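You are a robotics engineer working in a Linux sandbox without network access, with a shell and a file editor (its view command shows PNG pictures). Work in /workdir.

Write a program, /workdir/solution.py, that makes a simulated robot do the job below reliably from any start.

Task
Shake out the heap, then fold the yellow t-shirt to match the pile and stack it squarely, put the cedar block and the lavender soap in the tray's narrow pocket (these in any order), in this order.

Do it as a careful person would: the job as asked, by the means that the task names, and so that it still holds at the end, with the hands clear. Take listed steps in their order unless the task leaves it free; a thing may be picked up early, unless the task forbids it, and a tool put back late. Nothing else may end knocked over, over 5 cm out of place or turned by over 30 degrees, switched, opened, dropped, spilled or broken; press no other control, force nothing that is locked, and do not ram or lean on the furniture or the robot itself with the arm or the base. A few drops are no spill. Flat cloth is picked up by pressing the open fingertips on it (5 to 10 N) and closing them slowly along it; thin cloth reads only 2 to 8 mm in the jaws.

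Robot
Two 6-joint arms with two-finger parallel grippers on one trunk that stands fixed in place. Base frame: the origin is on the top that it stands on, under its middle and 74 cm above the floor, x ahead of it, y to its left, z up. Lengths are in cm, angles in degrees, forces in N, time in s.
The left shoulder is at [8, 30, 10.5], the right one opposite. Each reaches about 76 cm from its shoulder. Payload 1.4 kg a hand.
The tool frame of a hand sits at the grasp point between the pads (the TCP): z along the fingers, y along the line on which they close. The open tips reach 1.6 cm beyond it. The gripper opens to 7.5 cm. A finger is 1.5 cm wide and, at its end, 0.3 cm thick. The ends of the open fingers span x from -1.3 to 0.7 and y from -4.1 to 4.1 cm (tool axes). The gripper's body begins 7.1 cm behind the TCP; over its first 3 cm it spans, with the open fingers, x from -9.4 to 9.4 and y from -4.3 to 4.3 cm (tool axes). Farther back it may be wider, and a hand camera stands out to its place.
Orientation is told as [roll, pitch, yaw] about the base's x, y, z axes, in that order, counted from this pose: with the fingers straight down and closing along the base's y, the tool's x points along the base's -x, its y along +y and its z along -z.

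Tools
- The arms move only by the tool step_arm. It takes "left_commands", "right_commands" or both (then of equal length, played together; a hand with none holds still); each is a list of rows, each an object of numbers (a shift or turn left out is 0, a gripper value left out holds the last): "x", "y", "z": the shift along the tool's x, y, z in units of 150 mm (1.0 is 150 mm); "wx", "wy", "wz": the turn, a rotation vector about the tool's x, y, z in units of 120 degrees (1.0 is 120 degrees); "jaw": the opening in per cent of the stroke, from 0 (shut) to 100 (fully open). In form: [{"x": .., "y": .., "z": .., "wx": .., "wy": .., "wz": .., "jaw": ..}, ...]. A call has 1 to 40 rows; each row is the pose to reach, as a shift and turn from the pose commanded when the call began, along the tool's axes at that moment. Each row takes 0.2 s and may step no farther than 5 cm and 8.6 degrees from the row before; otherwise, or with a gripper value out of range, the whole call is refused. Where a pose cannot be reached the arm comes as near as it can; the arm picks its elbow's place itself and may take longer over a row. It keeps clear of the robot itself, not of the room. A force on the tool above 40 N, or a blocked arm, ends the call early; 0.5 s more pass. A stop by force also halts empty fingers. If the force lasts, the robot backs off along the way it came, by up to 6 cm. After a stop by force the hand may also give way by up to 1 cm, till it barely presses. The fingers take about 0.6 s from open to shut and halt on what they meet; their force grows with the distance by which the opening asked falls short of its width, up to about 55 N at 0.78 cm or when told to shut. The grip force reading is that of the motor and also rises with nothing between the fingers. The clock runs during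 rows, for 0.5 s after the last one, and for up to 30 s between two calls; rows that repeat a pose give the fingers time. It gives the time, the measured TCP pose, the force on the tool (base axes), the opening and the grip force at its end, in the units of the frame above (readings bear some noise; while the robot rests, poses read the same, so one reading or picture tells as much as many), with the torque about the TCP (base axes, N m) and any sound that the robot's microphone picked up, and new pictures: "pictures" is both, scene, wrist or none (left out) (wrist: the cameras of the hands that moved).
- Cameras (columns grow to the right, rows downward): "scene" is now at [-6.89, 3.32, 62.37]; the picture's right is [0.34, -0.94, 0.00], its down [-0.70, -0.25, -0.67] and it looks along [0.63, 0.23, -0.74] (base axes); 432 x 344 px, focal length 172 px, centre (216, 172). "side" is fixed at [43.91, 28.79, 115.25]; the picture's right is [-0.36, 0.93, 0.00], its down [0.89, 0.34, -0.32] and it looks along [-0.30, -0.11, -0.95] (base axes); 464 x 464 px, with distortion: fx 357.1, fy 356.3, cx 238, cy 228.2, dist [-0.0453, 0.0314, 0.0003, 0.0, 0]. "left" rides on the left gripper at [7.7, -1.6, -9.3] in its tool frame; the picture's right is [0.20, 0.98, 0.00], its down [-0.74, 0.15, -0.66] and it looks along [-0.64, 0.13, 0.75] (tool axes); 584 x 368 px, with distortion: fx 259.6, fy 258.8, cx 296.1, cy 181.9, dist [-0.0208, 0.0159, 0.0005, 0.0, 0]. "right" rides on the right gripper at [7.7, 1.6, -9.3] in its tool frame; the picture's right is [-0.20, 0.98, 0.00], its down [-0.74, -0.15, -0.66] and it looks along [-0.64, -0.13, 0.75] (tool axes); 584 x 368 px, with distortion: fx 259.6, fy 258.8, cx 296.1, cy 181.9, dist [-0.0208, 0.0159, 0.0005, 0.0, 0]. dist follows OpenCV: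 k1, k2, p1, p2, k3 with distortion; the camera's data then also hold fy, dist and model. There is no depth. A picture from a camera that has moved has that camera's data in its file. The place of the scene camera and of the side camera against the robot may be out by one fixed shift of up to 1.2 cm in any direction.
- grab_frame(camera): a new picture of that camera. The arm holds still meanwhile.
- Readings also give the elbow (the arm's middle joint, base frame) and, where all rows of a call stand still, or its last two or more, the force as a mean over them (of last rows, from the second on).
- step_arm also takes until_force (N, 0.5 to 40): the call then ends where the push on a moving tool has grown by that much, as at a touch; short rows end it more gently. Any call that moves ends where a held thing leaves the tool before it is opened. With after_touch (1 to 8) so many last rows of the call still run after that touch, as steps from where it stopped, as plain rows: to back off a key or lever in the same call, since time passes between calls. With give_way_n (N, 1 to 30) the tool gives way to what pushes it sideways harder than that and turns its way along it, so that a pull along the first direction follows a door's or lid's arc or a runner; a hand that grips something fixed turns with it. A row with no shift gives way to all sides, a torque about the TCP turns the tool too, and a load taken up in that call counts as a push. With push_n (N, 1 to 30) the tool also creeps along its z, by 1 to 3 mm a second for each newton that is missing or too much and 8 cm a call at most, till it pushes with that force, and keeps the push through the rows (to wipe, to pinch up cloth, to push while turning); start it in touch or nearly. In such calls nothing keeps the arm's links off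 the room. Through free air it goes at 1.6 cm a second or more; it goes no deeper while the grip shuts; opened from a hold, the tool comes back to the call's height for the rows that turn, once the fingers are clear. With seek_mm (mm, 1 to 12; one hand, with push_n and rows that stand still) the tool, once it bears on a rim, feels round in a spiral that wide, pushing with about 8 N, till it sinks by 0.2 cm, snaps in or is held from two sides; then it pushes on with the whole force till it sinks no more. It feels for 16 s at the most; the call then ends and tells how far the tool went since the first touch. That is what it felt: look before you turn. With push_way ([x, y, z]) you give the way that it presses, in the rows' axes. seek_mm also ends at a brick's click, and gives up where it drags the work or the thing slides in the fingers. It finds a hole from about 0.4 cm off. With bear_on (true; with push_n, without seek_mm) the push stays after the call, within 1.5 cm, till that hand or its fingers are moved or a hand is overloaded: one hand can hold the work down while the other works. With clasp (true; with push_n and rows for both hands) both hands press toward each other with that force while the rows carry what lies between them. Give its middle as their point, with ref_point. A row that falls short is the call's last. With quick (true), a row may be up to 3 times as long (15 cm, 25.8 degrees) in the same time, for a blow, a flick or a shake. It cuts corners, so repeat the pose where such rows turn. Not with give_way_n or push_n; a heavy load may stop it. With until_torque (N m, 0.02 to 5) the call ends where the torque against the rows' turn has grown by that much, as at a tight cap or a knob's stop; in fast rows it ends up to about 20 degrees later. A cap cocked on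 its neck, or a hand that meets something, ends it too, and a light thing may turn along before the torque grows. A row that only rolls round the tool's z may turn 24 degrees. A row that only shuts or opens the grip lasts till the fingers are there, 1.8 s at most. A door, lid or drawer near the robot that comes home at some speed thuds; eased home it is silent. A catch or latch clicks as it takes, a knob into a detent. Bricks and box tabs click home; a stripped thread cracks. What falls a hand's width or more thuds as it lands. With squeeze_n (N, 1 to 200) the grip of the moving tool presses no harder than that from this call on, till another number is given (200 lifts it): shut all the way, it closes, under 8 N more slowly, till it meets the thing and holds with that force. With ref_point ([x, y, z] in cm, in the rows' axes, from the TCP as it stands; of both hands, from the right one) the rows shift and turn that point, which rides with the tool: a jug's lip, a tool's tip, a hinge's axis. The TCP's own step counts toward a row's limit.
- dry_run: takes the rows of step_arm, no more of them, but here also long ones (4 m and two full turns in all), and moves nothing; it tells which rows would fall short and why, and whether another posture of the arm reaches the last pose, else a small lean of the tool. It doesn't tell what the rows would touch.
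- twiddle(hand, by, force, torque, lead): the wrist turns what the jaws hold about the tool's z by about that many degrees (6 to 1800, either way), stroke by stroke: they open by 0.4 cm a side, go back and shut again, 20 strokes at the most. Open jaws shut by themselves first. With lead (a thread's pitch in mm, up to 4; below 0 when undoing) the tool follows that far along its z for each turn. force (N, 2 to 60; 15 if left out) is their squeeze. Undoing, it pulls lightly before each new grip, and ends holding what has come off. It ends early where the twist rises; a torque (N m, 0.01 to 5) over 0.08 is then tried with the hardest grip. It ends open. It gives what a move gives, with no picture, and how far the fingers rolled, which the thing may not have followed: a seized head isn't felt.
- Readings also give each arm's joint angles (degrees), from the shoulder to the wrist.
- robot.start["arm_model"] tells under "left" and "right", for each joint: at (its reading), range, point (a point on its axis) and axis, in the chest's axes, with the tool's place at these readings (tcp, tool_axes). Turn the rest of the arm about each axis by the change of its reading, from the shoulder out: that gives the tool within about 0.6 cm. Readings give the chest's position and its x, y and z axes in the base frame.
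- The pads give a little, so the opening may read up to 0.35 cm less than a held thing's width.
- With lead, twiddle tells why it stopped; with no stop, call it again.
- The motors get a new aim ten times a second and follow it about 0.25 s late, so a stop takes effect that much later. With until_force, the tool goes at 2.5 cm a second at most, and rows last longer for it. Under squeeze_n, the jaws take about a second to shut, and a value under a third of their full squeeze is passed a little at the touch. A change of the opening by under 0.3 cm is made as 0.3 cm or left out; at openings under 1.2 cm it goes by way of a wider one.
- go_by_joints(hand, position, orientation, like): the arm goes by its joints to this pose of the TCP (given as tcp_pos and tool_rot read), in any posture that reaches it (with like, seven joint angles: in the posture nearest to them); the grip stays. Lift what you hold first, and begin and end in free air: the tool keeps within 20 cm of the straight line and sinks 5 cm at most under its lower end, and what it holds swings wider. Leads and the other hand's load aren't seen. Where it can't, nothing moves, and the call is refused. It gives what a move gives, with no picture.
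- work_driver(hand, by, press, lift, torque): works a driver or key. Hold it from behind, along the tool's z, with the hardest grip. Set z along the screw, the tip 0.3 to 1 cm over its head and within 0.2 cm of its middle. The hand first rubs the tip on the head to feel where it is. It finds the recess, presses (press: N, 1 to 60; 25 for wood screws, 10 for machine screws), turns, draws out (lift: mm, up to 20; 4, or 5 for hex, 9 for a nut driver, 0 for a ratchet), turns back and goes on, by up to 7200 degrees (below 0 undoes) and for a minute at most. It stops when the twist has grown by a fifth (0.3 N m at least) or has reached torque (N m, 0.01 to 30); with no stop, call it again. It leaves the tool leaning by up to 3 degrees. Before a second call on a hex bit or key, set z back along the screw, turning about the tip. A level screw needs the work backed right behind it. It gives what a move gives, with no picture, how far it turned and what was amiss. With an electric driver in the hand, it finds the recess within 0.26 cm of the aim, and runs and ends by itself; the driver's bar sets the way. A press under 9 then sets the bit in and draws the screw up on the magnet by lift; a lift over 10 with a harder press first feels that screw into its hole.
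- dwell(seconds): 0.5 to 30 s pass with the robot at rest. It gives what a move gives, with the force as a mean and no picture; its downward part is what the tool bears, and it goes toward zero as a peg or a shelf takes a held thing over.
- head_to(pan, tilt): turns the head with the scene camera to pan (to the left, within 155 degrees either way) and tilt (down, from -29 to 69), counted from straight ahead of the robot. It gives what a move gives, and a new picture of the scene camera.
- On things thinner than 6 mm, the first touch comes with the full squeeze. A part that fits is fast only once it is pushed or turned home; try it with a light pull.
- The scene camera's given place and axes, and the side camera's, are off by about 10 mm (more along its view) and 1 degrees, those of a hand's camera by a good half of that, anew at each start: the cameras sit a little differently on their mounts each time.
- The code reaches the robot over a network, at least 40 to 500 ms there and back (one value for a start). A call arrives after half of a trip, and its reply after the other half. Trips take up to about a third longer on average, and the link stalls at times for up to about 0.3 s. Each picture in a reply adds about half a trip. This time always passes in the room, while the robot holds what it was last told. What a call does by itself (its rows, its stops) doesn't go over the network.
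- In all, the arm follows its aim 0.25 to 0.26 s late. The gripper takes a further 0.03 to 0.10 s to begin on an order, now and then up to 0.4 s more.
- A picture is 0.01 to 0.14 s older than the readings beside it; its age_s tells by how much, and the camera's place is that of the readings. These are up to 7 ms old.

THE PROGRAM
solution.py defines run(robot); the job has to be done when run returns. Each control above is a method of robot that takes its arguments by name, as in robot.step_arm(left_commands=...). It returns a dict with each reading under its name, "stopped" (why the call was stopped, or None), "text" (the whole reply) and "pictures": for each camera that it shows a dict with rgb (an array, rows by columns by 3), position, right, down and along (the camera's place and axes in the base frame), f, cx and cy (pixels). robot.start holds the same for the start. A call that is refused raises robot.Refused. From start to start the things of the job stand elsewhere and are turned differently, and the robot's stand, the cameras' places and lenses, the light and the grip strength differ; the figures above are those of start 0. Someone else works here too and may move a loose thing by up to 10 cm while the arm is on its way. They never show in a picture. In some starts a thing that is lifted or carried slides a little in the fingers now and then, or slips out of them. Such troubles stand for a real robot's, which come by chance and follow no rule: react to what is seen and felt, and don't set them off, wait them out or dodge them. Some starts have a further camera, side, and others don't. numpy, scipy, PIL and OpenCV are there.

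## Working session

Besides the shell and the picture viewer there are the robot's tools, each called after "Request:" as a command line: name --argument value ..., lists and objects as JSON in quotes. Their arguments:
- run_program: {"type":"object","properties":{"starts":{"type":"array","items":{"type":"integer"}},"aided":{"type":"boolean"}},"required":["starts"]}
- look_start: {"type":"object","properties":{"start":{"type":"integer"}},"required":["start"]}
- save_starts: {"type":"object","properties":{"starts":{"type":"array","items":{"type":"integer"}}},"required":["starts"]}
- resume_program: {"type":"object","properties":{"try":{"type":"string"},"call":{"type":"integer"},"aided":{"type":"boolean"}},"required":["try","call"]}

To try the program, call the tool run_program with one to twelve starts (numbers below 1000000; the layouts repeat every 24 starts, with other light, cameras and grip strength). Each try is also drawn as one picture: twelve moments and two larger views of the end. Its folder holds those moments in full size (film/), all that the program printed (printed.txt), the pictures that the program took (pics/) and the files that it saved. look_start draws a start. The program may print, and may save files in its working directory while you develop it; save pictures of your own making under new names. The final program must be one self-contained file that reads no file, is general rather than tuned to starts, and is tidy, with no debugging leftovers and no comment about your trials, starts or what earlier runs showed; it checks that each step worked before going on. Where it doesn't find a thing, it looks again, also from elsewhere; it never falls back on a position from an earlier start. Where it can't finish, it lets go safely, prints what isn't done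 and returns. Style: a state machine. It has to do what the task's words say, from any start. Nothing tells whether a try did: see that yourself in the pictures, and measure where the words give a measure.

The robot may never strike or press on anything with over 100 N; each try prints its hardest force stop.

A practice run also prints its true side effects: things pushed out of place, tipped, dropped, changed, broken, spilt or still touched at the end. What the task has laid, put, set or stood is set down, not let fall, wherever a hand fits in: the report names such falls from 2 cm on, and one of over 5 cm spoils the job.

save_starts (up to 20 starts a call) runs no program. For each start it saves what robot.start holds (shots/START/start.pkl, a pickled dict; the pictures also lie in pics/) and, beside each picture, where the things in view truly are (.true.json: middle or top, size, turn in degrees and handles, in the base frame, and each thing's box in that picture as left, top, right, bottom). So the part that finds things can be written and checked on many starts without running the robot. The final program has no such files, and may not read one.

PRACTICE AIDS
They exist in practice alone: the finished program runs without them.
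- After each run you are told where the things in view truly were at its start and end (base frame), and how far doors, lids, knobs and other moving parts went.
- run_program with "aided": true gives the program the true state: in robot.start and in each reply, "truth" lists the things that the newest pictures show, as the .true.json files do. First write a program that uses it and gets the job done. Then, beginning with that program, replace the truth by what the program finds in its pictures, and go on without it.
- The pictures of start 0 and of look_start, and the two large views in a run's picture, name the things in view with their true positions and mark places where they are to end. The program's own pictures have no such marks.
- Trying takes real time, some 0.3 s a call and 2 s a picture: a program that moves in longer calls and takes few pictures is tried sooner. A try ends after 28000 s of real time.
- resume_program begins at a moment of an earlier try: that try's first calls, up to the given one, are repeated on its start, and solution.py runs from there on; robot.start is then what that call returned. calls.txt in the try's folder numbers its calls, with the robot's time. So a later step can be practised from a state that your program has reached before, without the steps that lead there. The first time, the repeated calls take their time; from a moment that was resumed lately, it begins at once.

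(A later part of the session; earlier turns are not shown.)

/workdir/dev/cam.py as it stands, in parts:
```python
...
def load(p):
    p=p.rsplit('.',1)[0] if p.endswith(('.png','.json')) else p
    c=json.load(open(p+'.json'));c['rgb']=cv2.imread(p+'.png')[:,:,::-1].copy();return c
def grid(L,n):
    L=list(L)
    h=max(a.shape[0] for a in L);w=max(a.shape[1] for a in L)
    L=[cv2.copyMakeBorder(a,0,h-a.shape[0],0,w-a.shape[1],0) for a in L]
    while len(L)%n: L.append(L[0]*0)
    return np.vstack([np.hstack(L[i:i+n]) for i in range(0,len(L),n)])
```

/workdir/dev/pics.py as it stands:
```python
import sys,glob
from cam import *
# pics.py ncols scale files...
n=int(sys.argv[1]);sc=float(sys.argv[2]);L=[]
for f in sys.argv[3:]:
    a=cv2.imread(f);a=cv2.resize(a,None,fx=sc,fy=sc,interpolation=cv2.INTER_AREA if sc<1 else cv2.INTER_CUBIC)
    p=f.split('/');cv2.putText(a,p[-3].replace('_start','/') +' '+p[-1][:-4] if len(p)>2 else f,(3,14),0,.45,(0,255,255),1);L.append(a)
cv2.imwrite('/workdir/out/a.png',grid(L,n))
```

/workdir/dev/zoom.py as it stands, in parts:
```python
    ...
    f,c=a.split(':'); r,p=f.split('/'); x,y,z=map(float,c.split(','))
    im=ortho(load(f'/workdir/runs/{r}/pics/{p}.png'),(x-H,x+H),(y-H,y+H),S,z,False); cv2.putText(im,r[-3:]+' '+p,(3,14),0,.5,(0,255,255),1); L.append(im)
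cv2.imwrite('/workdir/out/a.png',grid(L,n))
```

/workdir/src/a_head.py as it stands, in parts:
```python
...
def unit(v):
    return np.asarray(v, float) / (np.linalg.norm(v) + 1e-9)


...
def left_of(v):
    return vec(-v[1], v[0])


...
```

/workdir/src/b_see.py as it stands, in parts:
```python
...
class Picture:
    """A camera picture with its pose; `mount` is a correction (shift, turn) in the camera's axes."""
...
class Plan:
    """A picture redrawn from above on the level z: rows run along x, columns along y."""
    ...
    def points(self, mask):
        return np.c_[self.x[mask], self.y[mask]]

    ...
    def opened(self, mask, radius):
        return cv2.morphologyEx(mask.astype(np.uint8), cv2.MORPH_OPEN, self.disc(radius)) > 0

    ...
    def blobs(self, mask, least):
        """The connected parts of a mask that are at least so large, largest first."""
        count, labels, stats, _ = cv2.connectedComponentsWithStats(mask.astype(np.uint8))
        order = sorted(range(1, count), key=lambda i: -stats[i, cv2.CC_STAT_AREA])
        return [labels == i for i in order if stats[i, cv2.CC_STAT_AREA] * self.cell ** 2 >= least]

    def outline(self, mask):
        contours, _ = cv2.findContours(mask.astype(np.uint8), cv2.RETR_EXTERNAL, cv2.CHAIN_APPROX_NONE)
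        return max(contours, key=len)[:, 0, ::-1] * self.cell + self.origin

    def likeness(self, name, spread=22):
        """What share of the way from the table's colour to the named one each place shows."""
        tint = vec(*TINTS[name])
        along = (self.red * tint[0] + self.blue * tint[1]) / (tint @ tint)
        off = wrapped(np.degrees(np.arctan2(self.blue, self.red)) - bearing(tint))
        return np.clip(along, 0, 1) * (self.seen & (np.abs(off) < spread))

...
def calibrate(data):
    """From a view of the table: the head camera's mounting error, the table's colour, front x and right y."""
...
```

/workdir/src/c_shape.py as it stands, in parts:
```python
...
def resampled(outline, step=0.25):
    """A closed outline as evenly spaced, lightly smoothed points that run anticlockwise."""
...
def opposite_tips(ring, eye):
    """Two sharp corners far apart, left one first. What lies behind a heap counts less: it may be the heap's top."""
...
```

View /workdir/out/a.png

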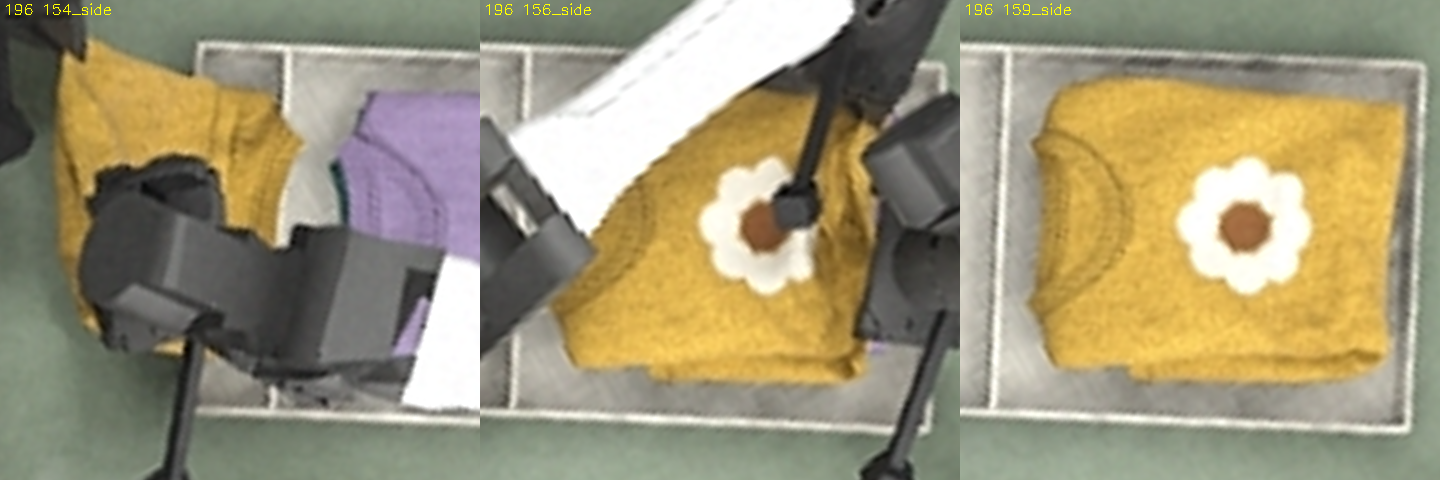

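```bash
cd /workdir; ls runs | sed 's/_start.*//' | uniq -c | tr '\n' ' '; cat src/c_shape.py
```

```text
      1 003       1 004       3 005       6 006       6 007       8 008      12 009       4 010       4 011       4 012      12 013      12 014      12 015       1 016       1 017       1 018       1 019       9 020       1 021       4 022       1 023       1 024       1 025       1 026       1 027       1 028       1 029       1 030       1 031 

# ---------------------------------------------------------------- outlines

def resampled(outline, step=0.25):
    """A closed outline as evenly spaced, lightly smoothed points that run anticlockwise."""
    if cv2.contourArea(outline.astype(np.float32), oriented=True) < 0:
        outline = outline[::-1]
    ring = ndimage.gaussian_filter1d(outline, 1.2, axis=0, mode="wrap")
    ring = np.vstack([ring, ring[:1]])
    run = np.r_[0, np.cumsum(np.linalg.norm(np.diff(ring, axis=0), axis=1))]
    return np.stack([np.interp(np.arange(0, run[-1], step), run, ring[:, i]) for i in (0, 1)], -1)


def corners(ring, arm=2.5, least=35):
    """The outward corners of a resampled outline: (point, outward direction, bend)."""
    n = int(arm / 0.25)
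    before, after = ring - np.roll(ring, n, 0), np.roll(ring, -n, 0) - ring
    bend = wrapped(np.degrees(np.arctan2(after[:, 1], after[:, 0]) - np.arctan2(before[:, 1], before[:, 0])))
    peaks = np.flatnonzero((bend == ndimage.maximum_filter1d(bend, n, mode="wrap")) & (bend > least))
    return [(ring[i], unit(unit(before[i]) - unit(after[i])), bend[i]) for i in peaks]


def opposite_tips(ring, eye):
    """Two sharp corners far apart, left one first. What lies behind a heap counts less: it may be the heap's top."""
    found, middle = corners(ring), ring.mean(0)
    away = unit(middle - eye[:2])

    def merit(a, b):
        behind = sum(max(0, (p - middle) @ away) for p in (a[0], b[0]))
        return np.linalg.norm(a[0] - b[0]) + 0.06 * (min(a[2], 90) + min(b[2], 90)) - 0.35 * behind

    pairs = [(a, b) for a in found for b in found if a[0][1] > b[0][1] + 6]
    if not pairs:
        raise Trouble("the shirt shows no corners to take")
    return max(pairs, key=lambda pair: merit(*pair))


def side_line(points, normal, span):
    """The straight edge that bounds these points towards `normal`, within a span to the left of it: (normal, offset)."""
    along, out = points @ left_of(normal), points @ normal
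    stations = [s for s in np.arange(*span, 0.5) if (np.abs(along - s) < 0.25).any()]
    if len(stations) < 6:
        raise Trouble("an edge of the shirt is not in view")
    (a, b), _ = fit_line(np.array(stations), np.array([out[np.abs(along - s) < 0.25].max() for s in stations]))
    return unit(normal - b * left_of(normal)), a / np.hypot(1, b)


def hull_moments(points):
    """The middle, the stretch (two numbers for its amount and direction) and the area of the points' hull."""
    m = cv2.moments(cv2.convexHull(np.float32(points)))
    area = m["m00"] + 1e-9
    return vec(m["m10"], m["m01"]) / area, vec(m["mu20"] - m["mu02"], 2 * m["mu11"]) / area, area


def small_things(plan, name, where):
    """What looks like the named thing, as (misfit, middle, yaw of its length), the best match first."""
    length, width, height = THINGS[name]
    like = plan.likeness(name, 20) * (plan.light > np.median(plan.light[plan.seen]) - 0.8) * where
    tinted, found = plan.likeness(name, 90) > 0.5, []
    for part in plan.blobs(plan.closed(like > 0.5, 1.2), 5):
        part = ndimage.binary_fill_holes(part | tinted & (cv2.dilate(part.astype(np.uint8), plan.disc(0.75)) > 0))
        middle, stretch, area = hull_moments(plan.points(part))
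        rise = (middle - plan.eye[:2]) * height / (plan.eye[2] - plan.z)
        signs = np.array([(a, b, c) for a in (-0.5, 0.5) for b in (-0.5, 0.5) for c in (-0.5, 0.5)])
        models = [hull_moments(signs @ [length * heading(yaw), width * heading(yaw + 90), rise]) for yaw in range(180)]
        misses = [np.linalg.norm(model[1] - stretch) + 2 * abs(np.log(area / model[2])) for model in models]
        found.append((min(misses) + 2 * (1 - like[part].mean()), middle, int(np.argmin(misses))))
    return sorted(found, key=lambda thing: thing[0])
```

```bash
cd /workdir && sed -n '1,/def box/p' src/b_see.py; sed -n '/^def calibrate/,$p' src/b_see.py; cat dev/wrap.py; cat dev/sheet.py
```

```text
# ---------------------------------------------------------------- pictures

# Colours as (log red/green, log blue/green), counted from the table's own colour.
TINTS = {"shirt": (0.29, -0.57), "block": (0.58, -0.15), "soap": (0.19, 0.33), "pile": (0.23, 0.38),
         "tray": (0.2, 0.08)}
PLATE_X, PLATE_Y, PLATE_Z = (2.6, 9.3), 20.0, 0.2     # inner ends of the arms' mounting plates
Box = namedtuple("Box", "middle yaw size contrast")    # size: along the yaw's heading and across it


class Picture:
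    """A camera picture with its pose; `mount` is a correction (shift, turn) in the camera's axes."""

    def __init__(self, data, mount=np.zeros(6)):
        self.data = data
        axes = np.array([data["right"], data["down"], data["along"]], float).T
        self.position = np.array(data["position"], float) + axes @ mount[:3]
        self.axes = axes @ Rotation.from_rotvec(np.radians(mount[3:])).as_matrix()
        self.matrix = np.array([[data["f"], 0, data["cx"]], [0, data.get("fy", data["f"]), data["cy"]], [0, 0, 1]])
        self.distortion = np.array(data.get("dist", np.zeros(5)), float)

    def pixels(self, points):
        x, y, z = np.moveaxis((np.asarray(points, float) - self.position) @ self.axes, -1, 0)
        z = np.maximum(z, 1e-3)
        x, y = np.clip(x / z, -3, 3), np.clip(y / z, -3, 3)
        k1, k2, p1, p2, k3 = self.distortion
        r = x * x + y * y
        gain = 1 + r * (k1 + r * (k2 + r * k3))
        x, y = x * gain + 2 * p1 * x * y + p2 * (r + 2 * x * x), y * gain + p1 * (r + 2 * y * y) + 2 * p2 * x * y
        return np.stack([x, y], -1) * self.matrix.diagonal()[:2] + self.matrix[:2, 2]

    def rays(self, pixels):
        flat = cv2.undistortPoints(np.array(pixels, float).reshape(-1, 1, 2), self.matrix, self.distortion)[:, 0]
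        return np.c_[flat, np.ones(len(flat))] @ self.axes.T

    def places(self, pixels, z):
        rays = self.rays(pixels)
        return self.position[:2] + rays[:, :2] * ((z - self.position[2]) / rays[:, 2])[:, None]


class Plan:
    """A picture redrawn from above on the level z: rows run along x, columns along y."""

    def __init__(self, picture, xs, ys, z, table_tint=(0, 0), cell=0.25):
        self.origin, self.cell, self.z, self.eye = vec(xs[0], ys[0]), cell, z, picture.position
        self.x, self.y = np.meshgrid(np.arange(*xs, cell), np.arange(*ys, cell), indexing="ij")
        u, v = np.moveaxis(picture.pixels(np.dstack([self.x, self.y, 0 * self.x + z])).astype(np.float32), -1, 0)
        rgb = np.asarray(picture.data["rgb"], np.float32)
        self.seen = (u > 1) & (v > 1) & (u < rgb.shape[1] - 2) & (v < rgb.shape[0] - 2)
        self.rgb = cv2.remap(cv2.GaussianBlur(rgb, (0, 0), 0.5), u, v, cv2.INTER_LINEAR, None, cv2.BORDER_REPLICATE)
        red, self.light, blue = np.moveaxis(np.log(self.rgb + 6), -1, 0)
        self.red, self.blue = red - self.light - table_tint[0], blue - self.light - table_tint[1]

    def points(self, mask):
        return np.c_[self.x[mask], self.y[mask]]

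    def sample(self, field, points):
        cells = np.moveaxis((np.asarray(points, float) - self.origin) / self.cell, -1, 0)
        return ndimage.map_coordinates(np.asarray(field, np.float32), cells, order=1, mode="nearest")

    def smooth(self, field, cm):
        return cv2.GaussianBlur(np.asarray(field, np.float32), (0, 0), cm / self.cell)

    def disc(self, radius):
        return cv2.getStructuringElement(cv2.MORPH_ELLIPSE, (2 * round(radius / self.cell) + 1,) * 2)

    def opened(self, mask, radius):
        return cv2.morphologyEx(mask.astype(np.uint8), cv2.MORPH_OPEN, self.disc(radius)) > 0

    def closed(self, mask, radius):
        return cv2.morphologyEx(mask.astype(np.uint8), cv2.MORPH_CLOSE, self.disc(radius)) > 0

    def area(self, mask):
        return mask.sum() * self.cell ** 2

    def blobs(self, mask, least):
        """The connected parts of a mask that are at least so large, largest first."""
        count, labels, stats, _ = cv2.connectedComponentsWithStats(mask.astype(np.uint8))
        order = sorted(range(1, count), key=lambda i: -stats[i, cv2.CC_STAT_AREA])
        return [labels == i for i in order if stats[i, cv2.CC_STAT_AREA] * self.cell ** 2 >= least]

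    def outline(self, mask):
        contours, _ = cv2.findContours(mask.astype(np.uint8), cv2.RETR_EXTERNAL, cv2.CHAIN_APPROX_NONE)
        return max(contours, key=len)[:, 0, ::-1] * self.cell + self.origin

    def likeness(self, name, spread=22):
        """What share of the way from the table's colour to the named one each place shows."""
        tint = vec(*TINTS[name])
        along = (self.red * tint[0] + self.blue * tint[1]) / (tint @ tint)
        off = wrapped(np.degrees(np.arctan2(self.blue, self.red)) - bearing(tint))
        return np.clip(along, 0, 1) * (self.seen & (np.abs(off) < spread))

    def box(self, field, middle, yaw, size, heights, reach, swing, give=0.0):
def calibrate(data):
    """From a view of the table: the head camera's mounting error, the table's colour, front x and right y."""
    picture = Picture(data)
    tint = Plan(picture, (-6, 32), (-19, 19), 0).greenest()
    ends = [plate_end(picture, tint, side) for side in (1, -1)]
    front, right = table_edge(picture, tint, 0, 1, (-34, 30)), table_edge(picture, tint, 1, -1, (-12, 48))

    def misses(mount):
        trial = Picture(data, mount)
        plates = trial.places(ends, PLATE_Z) - [(np.mean(PLATE_X), side * PLATE_Y) for side in (1, -1)]
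        xs, ys = trial.places(front, 0)[:, 0], trial.places(right, 0)[:, 1]
        return np.r_[plates.ravel() / 0.12, (xs - xs.mean()) / (0.04 * len(xs) ** 0.5),
                     (ys - ys.mean()) / (0.06 * len(ys) ** 0.5), mount / [0.7, 0.7, 1.1, 0.7, 0.7, 0.7]]

    mount = least_squares(misses, np.zeros(6)).x
    picture = Picture(data, mount)
    return mount, tint, picture.places(front, 0)[:, 0].mean(), picture.places(right, 0)[:, 1].mean()
"""Development harness: logs calls and truth, takes side pictures."""
import glob,os,time,traceback,builtins,numpy as np
def log(*a):
    with open('log.txt','a') as f: builtins.print(*a,file=f)
def number(): return int(os.getcwd().split('start')[-1].split('_')[0])
class Logged:
    def __init__(s,r,side=True): s.r=r;s.start=r.start;s.Refused=r.Refused;s.n=0;s.t0=time.time();s.side=side;s.truth={};s.take(r.start);s.job=None
    def take(s,r):
        for t in r.get('truth') or []:
            if t['name']!='folded t-shirt' or t['centre'][2]>2.5: s.truth[t['name']]=t
    def __getattr__(s,name):
        def f(**k):
            r=getattr(s.r,name)(**k); s.n+=1; s.take(r)
            import sys; fr=sys._getframe(1); names=[]
            while fr:
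                if isinstance(fr.f_locals.get('self'),s.Job) and not fr.f_code.co_name.startswith('<'): names.append(fr.f_code.co_name)
                fr=fr.f_back
            if name=='dry_run':
                pass
                if 'fall short' in r['text']: log('   dry',' / '.join(l[:110] for l in r['text'].replace('hand would fall short','').replace('the arm would meet','').split('\n') if 'row' in l))
                return r
            line=f"[{s.n}] {name[:4]} {'/'.join(names[::-1])} t={r.get('time_s')} real={time.time()-s.t0:.0f}"+(' STOP:'+str(r['stopped']) if r.get('stopped') else '')
            for h in('left','right'):
                if k.get(h+'_commands') or k.get('hand')==h:
                    line+=f" | {h[0]} {np.round(r[h+'_tcp_pos'],1).tolist()} {np.round(r[h+'_tool_rot']).astype(int).tolist()} F{np.round(r[h+'_contact_force']).astype(int).tolist()} o{r[h+'_opening']} g{r[h+'_finger_force']:.0f}"
            if name!='grab_frame': log(line.replace(', ',','))
            for l in r.get('text','').split('\n'):
                if l and (not l.startswith(('taken','time_s','left','right','chest','head')) or ' hand ' in l): log('   >',l[:260])
            if s.side and 'scene' in r['pictures'] and s.n>4 and names[-1] not in('survey','clear_area'):
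                r2=s.r.grab_frame(camera='side'); s.n+=1; s.take(r2)
                t=s.truth.get('yellow t-shirt')
                if t: log('   shirt',str([t.get('own_corners'),'neck',t.get('neck'),'open',t.get('lies_open'),'top',t.get('top_z')]).replace(' ',''))
            return r
        return f
def load(robot,**k):
    G={}
    for f in sorted(glob.glob('/workdir/src/[a-z]_*.py')): exec(compile(open(f).read(),f,'exec'),G)
    G['print']=log
    if type(robot).__name__=='M2': robot.patch(G)
    R=Logged(robot,**k); R.Job=G['Job']; return G,R
def safe(f):
    def g(robot):
        try: f(robot)
        except Exception as e: log(traceback.format_exc()); builtins.print('EXC',repr(e)[:200])
    return g
"""sheet.py RUN cam cols(comma list of indices or all) starts...  -> out/a.png ; ortho views with state names"""
import sys,glob,re
from cam import *
run,c,cols=sys.argv[1],sys.argv[2],sys.argv[3];L=[];S=float(__import__('os').environ.get('S',4.6))
rows=[]
for s in sys.argv[4:]:
    F=sorted(glob.glob(f'/workdir/runs/{run}_start{s}/pics/*_{c}.png'))[1:]
    idx=range(len(F)) if cols=='all' else [int(i) for i in cols.split(',')]
    row=[]
    for i in idx:
        if -len(F)<=i<len(F):
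            a=ortho(load(F[i]),xr=(2,58),yr=(-28,36),s=S,gridl=False);cv2.putText(a,f'{s} {F[i].split("/")[-1][:3]}',(3,14),0,.5,(0,255,255),1);row.append(a)
        else: row.append(np.zeros((10,10,3),np.uint8))
    rows.append(row)
n=int(__import__('os').environ.get('N',0)) or max(map(len,rows))
for r in rows: L+=r+[np.zeros((10,10,3),np.uint8)]*(-len(r)%n)
cv2.imwrite('/workdir/out/a.png',grid(L,n))
```

```bash
cd /workdir/dev && cat cam.py | head -50; ls ../shots/0/pics; ls -d ../runs/015*; for d in ../runs/015*; do echo -n "$d "; grep -m1 "shake_out/pinch" $d/log.txt | cut -c30-200; done
```

```text
import numpy as np, cv2, json, pickle
def project(c,P):
    P=np.asarray(P,float)-np.asarray(c['position'])
    x=P@np.asarray(c['right']);y=P@np.asarray(c['down']);z=P@np.asarray(c['along'])
    z=np.where(z<1e-3,np.nan,z)
    x=x/z;y=y/z
    if 'dist' in c:
        k1,k2,p1,p2,k3=c['dist'];r2=x*x+y*y;g=1+k1*r2+k2*r2*r2+k3*r2**3
        x,y=x*g+2*p1*x*y+p2*(r2+2*x*x),y*g+p1*(r2+2*y*y)+2*p2*x*y
    return np.stack([c['f']*x+c['cx'],c.get('fy',c['f'])*y+c['cy']],-1)
def ortho(c,xr=(-45,60),yr=(-50,95),s=6,z=0,gridl=True):
    xs=np.arange(xr[1],xr[0],-1/s);ys=np.arange(yr[1],yr[0],-1/s)
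    X,Y=np.meshgrid(xs,ys,indexing='ij')
    uv=np.nan_to_num(project(c,np.stack([X,Y,X*0+z],-1)),nan=-10).astype(np.float32)
    im=cv2.remap(np.ascontiguousarray(c['rgb'][:,:,::-1]),uv[...,0],uv[...,1],cv2.INTER_CUBIC)
    if gridl:
        for x in range(-100,100,10):
            for y in range(-100,100,10):
                p=(int((yr[1]-y)*s),int((xr[1]-x)*s)); cv2.drawMarker(im,p,(255,255,0),0,5)
        for x in range(-100,100,10): cv2.putText(im,str(x),(0,int((xr[1]-x)*s)),0,.4,(255,255,0))
        for y in range(-100,100,10): cv2.putText(im,str(y),(int((yr[1]-y)*s),10),0,.4,(255,255,0))
    return im
def load(p):
    p=p.rsplit('.',1)[0] if p.endswith(('.png','.json')) else p
    c=json.load(open(p+'.json'));c['rgb']=cv2.imread(p+'.png')[:,:,::-1].copy();return c
def grid(L,n):
    L=list(L)
    h=max(a.shape[0] for a in L);w=max(a.shape[1] for a in L)
    L=[cv2.copyMakeBorder(a,0,h-a.shape[0],0,w-a.shape[1],0) for a in L]
    while len(L)%n: L.append(L[0]*0)
    return np.vstack([np.hstack(L[i:i+n]) for i in range(0,len(L),n)])
000_left.json
000_left.png
000_left.true.json
000_right.json
000_right.png
000_right.true.json
000_scene.json
000_scene.png
000_scene.true.json
000_side.json
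000_side.png
000_side.true.json
../runs/015_start108
../runs/015_start123
../runs/015_start13
../runs/015_start152
../runs/015_start182
../runs/015_start196
../runs/015_start218
../runs/015_start24
../runs/015_start246
../runs/015_start284
../runs/015_start59
../runs/015_start81
../runs/015_start108 ../runs/015_start123 8.6 real=156 | l [33.0,19.6,1.7] [-1,-1,16] F[2,1,7] o0.34 g14 | r [43.6,3.1,2.3] [2,-12,34] F[0,2,4] o0.46 g53
../runs/015_start13 7.9 real=84 | l [23.6,6.7,2.2] [-3,1,35] F[0,1,9] o0.21 g58 | r [39.2,-5.8,2.1] [0,-1,46] F[2,1,6] o0.18 g58
../runs/015_start152 ../runs/015_start182 5.9 real=162 | l [28.1,10.0,1.9] [-1,0,10] F[0,0,7] o0.42 g13 | r [35.5,-8.8,2.1] [2,-1,21] F[1,0,7] o0.56 g34
../runs/015_start196 1.9 real=164 | l [16.6,7.2,2.1] [-2,2,38] F[1,1,10] o0.39 g14 | r [33.5,-4.0,2.1] [0,-1,56] F[0,1,5] o0.2 g55
../runs/015_start218 ../runs/015_start24 0.1 real=132 | l [24.2,24.2,1.7] [-2,0,14] F[0,0,9] o0.24 g55 | r [33.8,7.2,2.4] [2,-11,30] F[0,0,6] o0.35 g23
../runs/015_start246 9.2 real=157 | l [10.7,13.0,2.0] [-1,1,12] F[0,3,12] o0.42 g13 | r [19.9,-4.2,2.2] [3,0,26] F[-1,2,9] o0.63 g26
../runs/015_start284 5.7 real=71 | l [13.7,15.1,2.2] [-4,1,12] F[-1,-2,13] o0.18 g50 | r [22.5,-1.3,2.2] [2,-1,26] F[1,2,8] o0.18 g50
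../runs/015_start59 ../runs/015_start81 8.1 real=62 | l [31.3,18.4,1.7] [-2,0,6] F[2,0,6] o0.22 g59 | r [38.6,-0.0,2.2] [2,-1,23] F[-2,-1,5] o0.48 g59
```

```bash
cd /workdir/dev && cat > t_s1.py <<'EOF'
import sys,glob
from cam import *
G={}
for f in sorted(glob.glob('/workdir/src/[a-z]_*.py')): exec(compile(open(f).read(),f,'exec'),G)
globals().update({k:v for k,v in G.items() if not k.startswith('__')})
L=[];S=15
for r in sys.argv[1:]:
    d=f'/workdir/runs/{r}/pics/'; F=sorted(glob.glob(d+'*_scene.png'))
    c=load(F[1]); mount,tint,front,right=calibrate(c)
    P=Plan(Picture(c,mount),(-4,max(front+1.5,50)),(right,48),0.5,tint)
    m=ndimage.binary_fill_holes(P.blobs(P.opened((P.likeness('shirt')>.5)&(P.x<front+1.5),.3),40)[0])
    tips=opposite_tips(resampled(P.outline(m)),P.eye); mid=P.points(m).mean(0)
    for cc,mt in ((c,mount),(load(sorted(glob.glob(d+'*_side.png'))[0]),np.zeros(6))):
        Q=Plan(Picture(cc,mt),(mid[0]-16,mid[0]+16),(mid[1]-16,mid[1]+16),0.5,cell=1/S)
        im=np.ascontiguousarray(np.clip(Q.rgb,0,255).astype(np.uint8)[::-1,::-1,::-1]); px=lambda p:(int((mid[1]+16-p[1])*S),int((mid[0]+16-p[0])*S))
        if cc is c:
            across=unit(tips[0][0]-tips[1][0])
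            for h,(tip,o,_) in zip(HANDS,tips):
                o=unit(o+SIDE[h]*across); g=tip-1.4*o
                for s in(-2,2): cv2.line(im,px(g+s*o+.75*left_of(o)),px(g+s*o-.75*left_of(o)),(255,0,0),2)
        cv2.putText(im,r,(3,14),0,.5,(0,255,255),1); L.append(im)
cv2.imwrite('/workdir/out/a.png',grid(L[0::2]+L[1::2],len(L)//2))
EOF
python3 t_s1.py 015_start196 015_start81 015_start182
```

```text
(no output)
```

View /workdir/out/a.png

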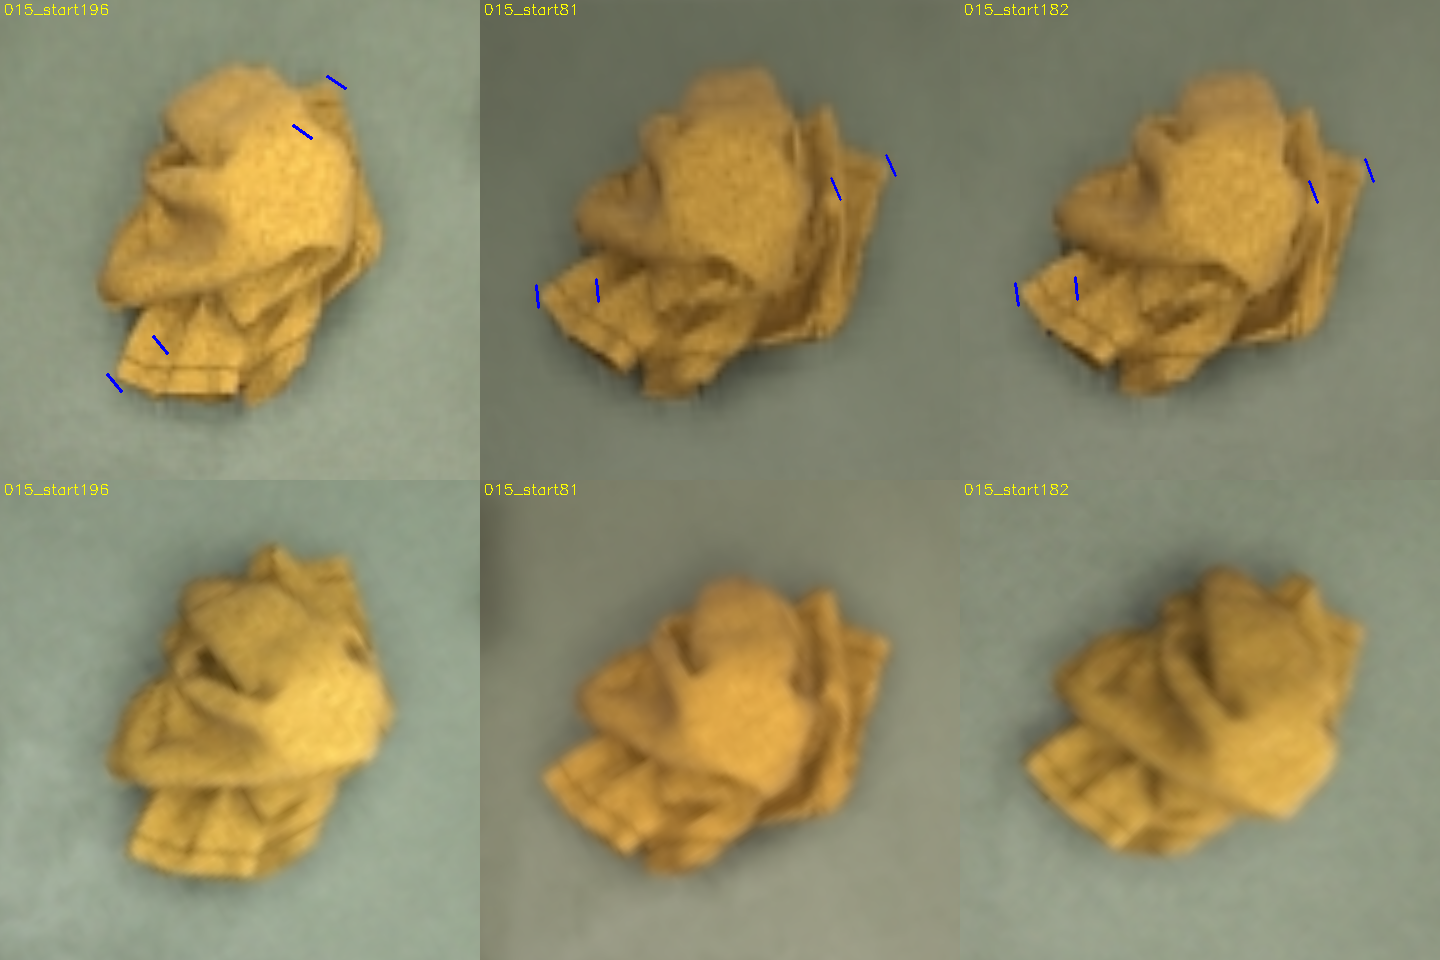

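```bash
cd /workdir/dev && grep -n "stow" ../runs/024_start196/log.txt | cut -c1-170 | sed -n 1,40p; python3 pics.py 2 1.1 ../runs/024_start196/pics/155_left.png ../runs/024_start196/pics/160_left.png ../runs/024_start196/pics/179_left.png ../runs/024_start196/pics/184_left.png
```

```text
57:[46] head stow/find/view/look t=275.6 real=450
59:[49] step stow/take t=277.8 real=454 | r [36.3,-34.9,11.0] [0,0,-4] F[-2,0,-1] o7.5 g0
61:[50] step stow/take t=282.6 real=459 | r [36.4,-34.9,2.3] [0,0,-4] F[0,0,1] o4.93 g33
62:[52] step stow/put/bring t=286.6 real=464 | r [28.1,4.1,2.7] [1,0,0] F[1,1,3] o4.93 g32
63:[53] step stow/put/let_go/aside t=290.4 real=468 | r [24.1,-42.2,14.8] [-1,0,0] F[-1,1,-1] o6.93 g0
65:[56] step stow/take t=293.0 real=471 | l [28.1,3.7,10.9] [0,-15,4] F[-3,5,-2] o7.5 g0
67:[57] step stow/take t=297.7 real=475 | l [28.3,3.3,2.3] [-1,-15,4] F[-1,0,2] o4.94 g32
68:[58] step stow/bring t=303.4 real=484 | l [14.7,70.2,10.7] [-1,-15,-13] F[0,-6,5] o4.94 g32
70:[60] step stow/bring t=305.8 real=488 | l [15.0,72.2,9.0] [5,-14,-15] F[1,-9,8] o4.94 g32
72:[61] step stow/bring t=308.2 real=491 | l [15.2,72.1,9.0] [5,-15,-13] F[-2,-10,6] o4.94 g32
74:[62] step stow/bring t=310.6 real=493 | l [14.9,72.0,9.2] [4,-14,-15] F[2,-10,7] o4.94 g32
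77:[63] step stow t=313.3 real=496 STOP:stopped in row 8 (left hand): the arm was blocked (forearm on something outside); the commanded pose is now the measured one | l [
82:[64] step stow/aside t=314.4 real=498 | l [14.5,68.6,11.2] [-6,-15,-13] F[1,4,1] o6.44 g0
87:[66] step stow/aside/retreat t=315.9 real=500 | l [14.5,68.6,11.2] [-6,-15,-13] F[0,4,1] o6.44 g0
91:[67] step stow/aside/retreat t=316.9 real=501 | l [14.5,68.6,11.2] [-6,-15,-13] F[0,3,1] o6.44 g0
95:[68] go_b stow/aside/retreat t=318.5 real=502 | l [24.3,42.1,15.0] [0,0,0] F[3,2,1] o6.44 g0
99:[72] step stow/take t=320.7 real=506 | r [26.5,-35.4,11.0] [0,0,17] F[2,-1,1] o7.5 g0
103:[73] step stow/take t=324.9 real=510 | r [26.5,-35.4,2.0] [-1,0,17] F[-1,-1,1] o5.53 g32
106:[75] step stow/put/bring t=328.9 real=515 | r [28.5,3.7,2.4] [0,0,0] F[1,0,5] o5.52 g32
109:[76] step stow/put/let_go/aside t=332.7 real=519 | r [23.9,-42.4,15.1] [-1,0,-1] F[-1,1,-1] o7.5 g0
113:[79] step stow/take t=335.3 real=523 | l [28.3,3.2,10.8] [0,-15,4] F[-2,2,-1] o7.5 g0
117:[80] step stow/take t=339.3 real=527 | l [28.5,2.8,2.3] [-1,-15,4] F[0,-1,2] o5.52 g32
120:[81] step stow/bring t=344.6 real=535 | l [12.7,65.4,7.0] [1,-15,-12] F[0,1,0] o5.52 g32
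123:[83] step stow/bring t=347.0 real=541 | l [12.7,65.3,5.1] [2,-15,-12] F[-2,-2,15] o5.52 g32
126:[84] step stow/bring t=349.4 real=547 | l [13.6,64.7,5.2] [1,-15,-12] F[-1,2,19] o5.53 g32
129:[85] step stow/bring t=351.8 real=553 | l [11.8,65.4,3.2] [1,-16,-12] F[0,1,8] o5.53 g33
132:[86] step stow t=354.4 real=558 | l [11.8,65.1,12.6] [-1,-16,-11] F[0,-3,-3] o7.03 g0
135:[87] step stow/aside t=356.2 real=561 | l [24.3,41.9,15.0] [-1,0,0] F[1,-1,0] o7.03 g0
```

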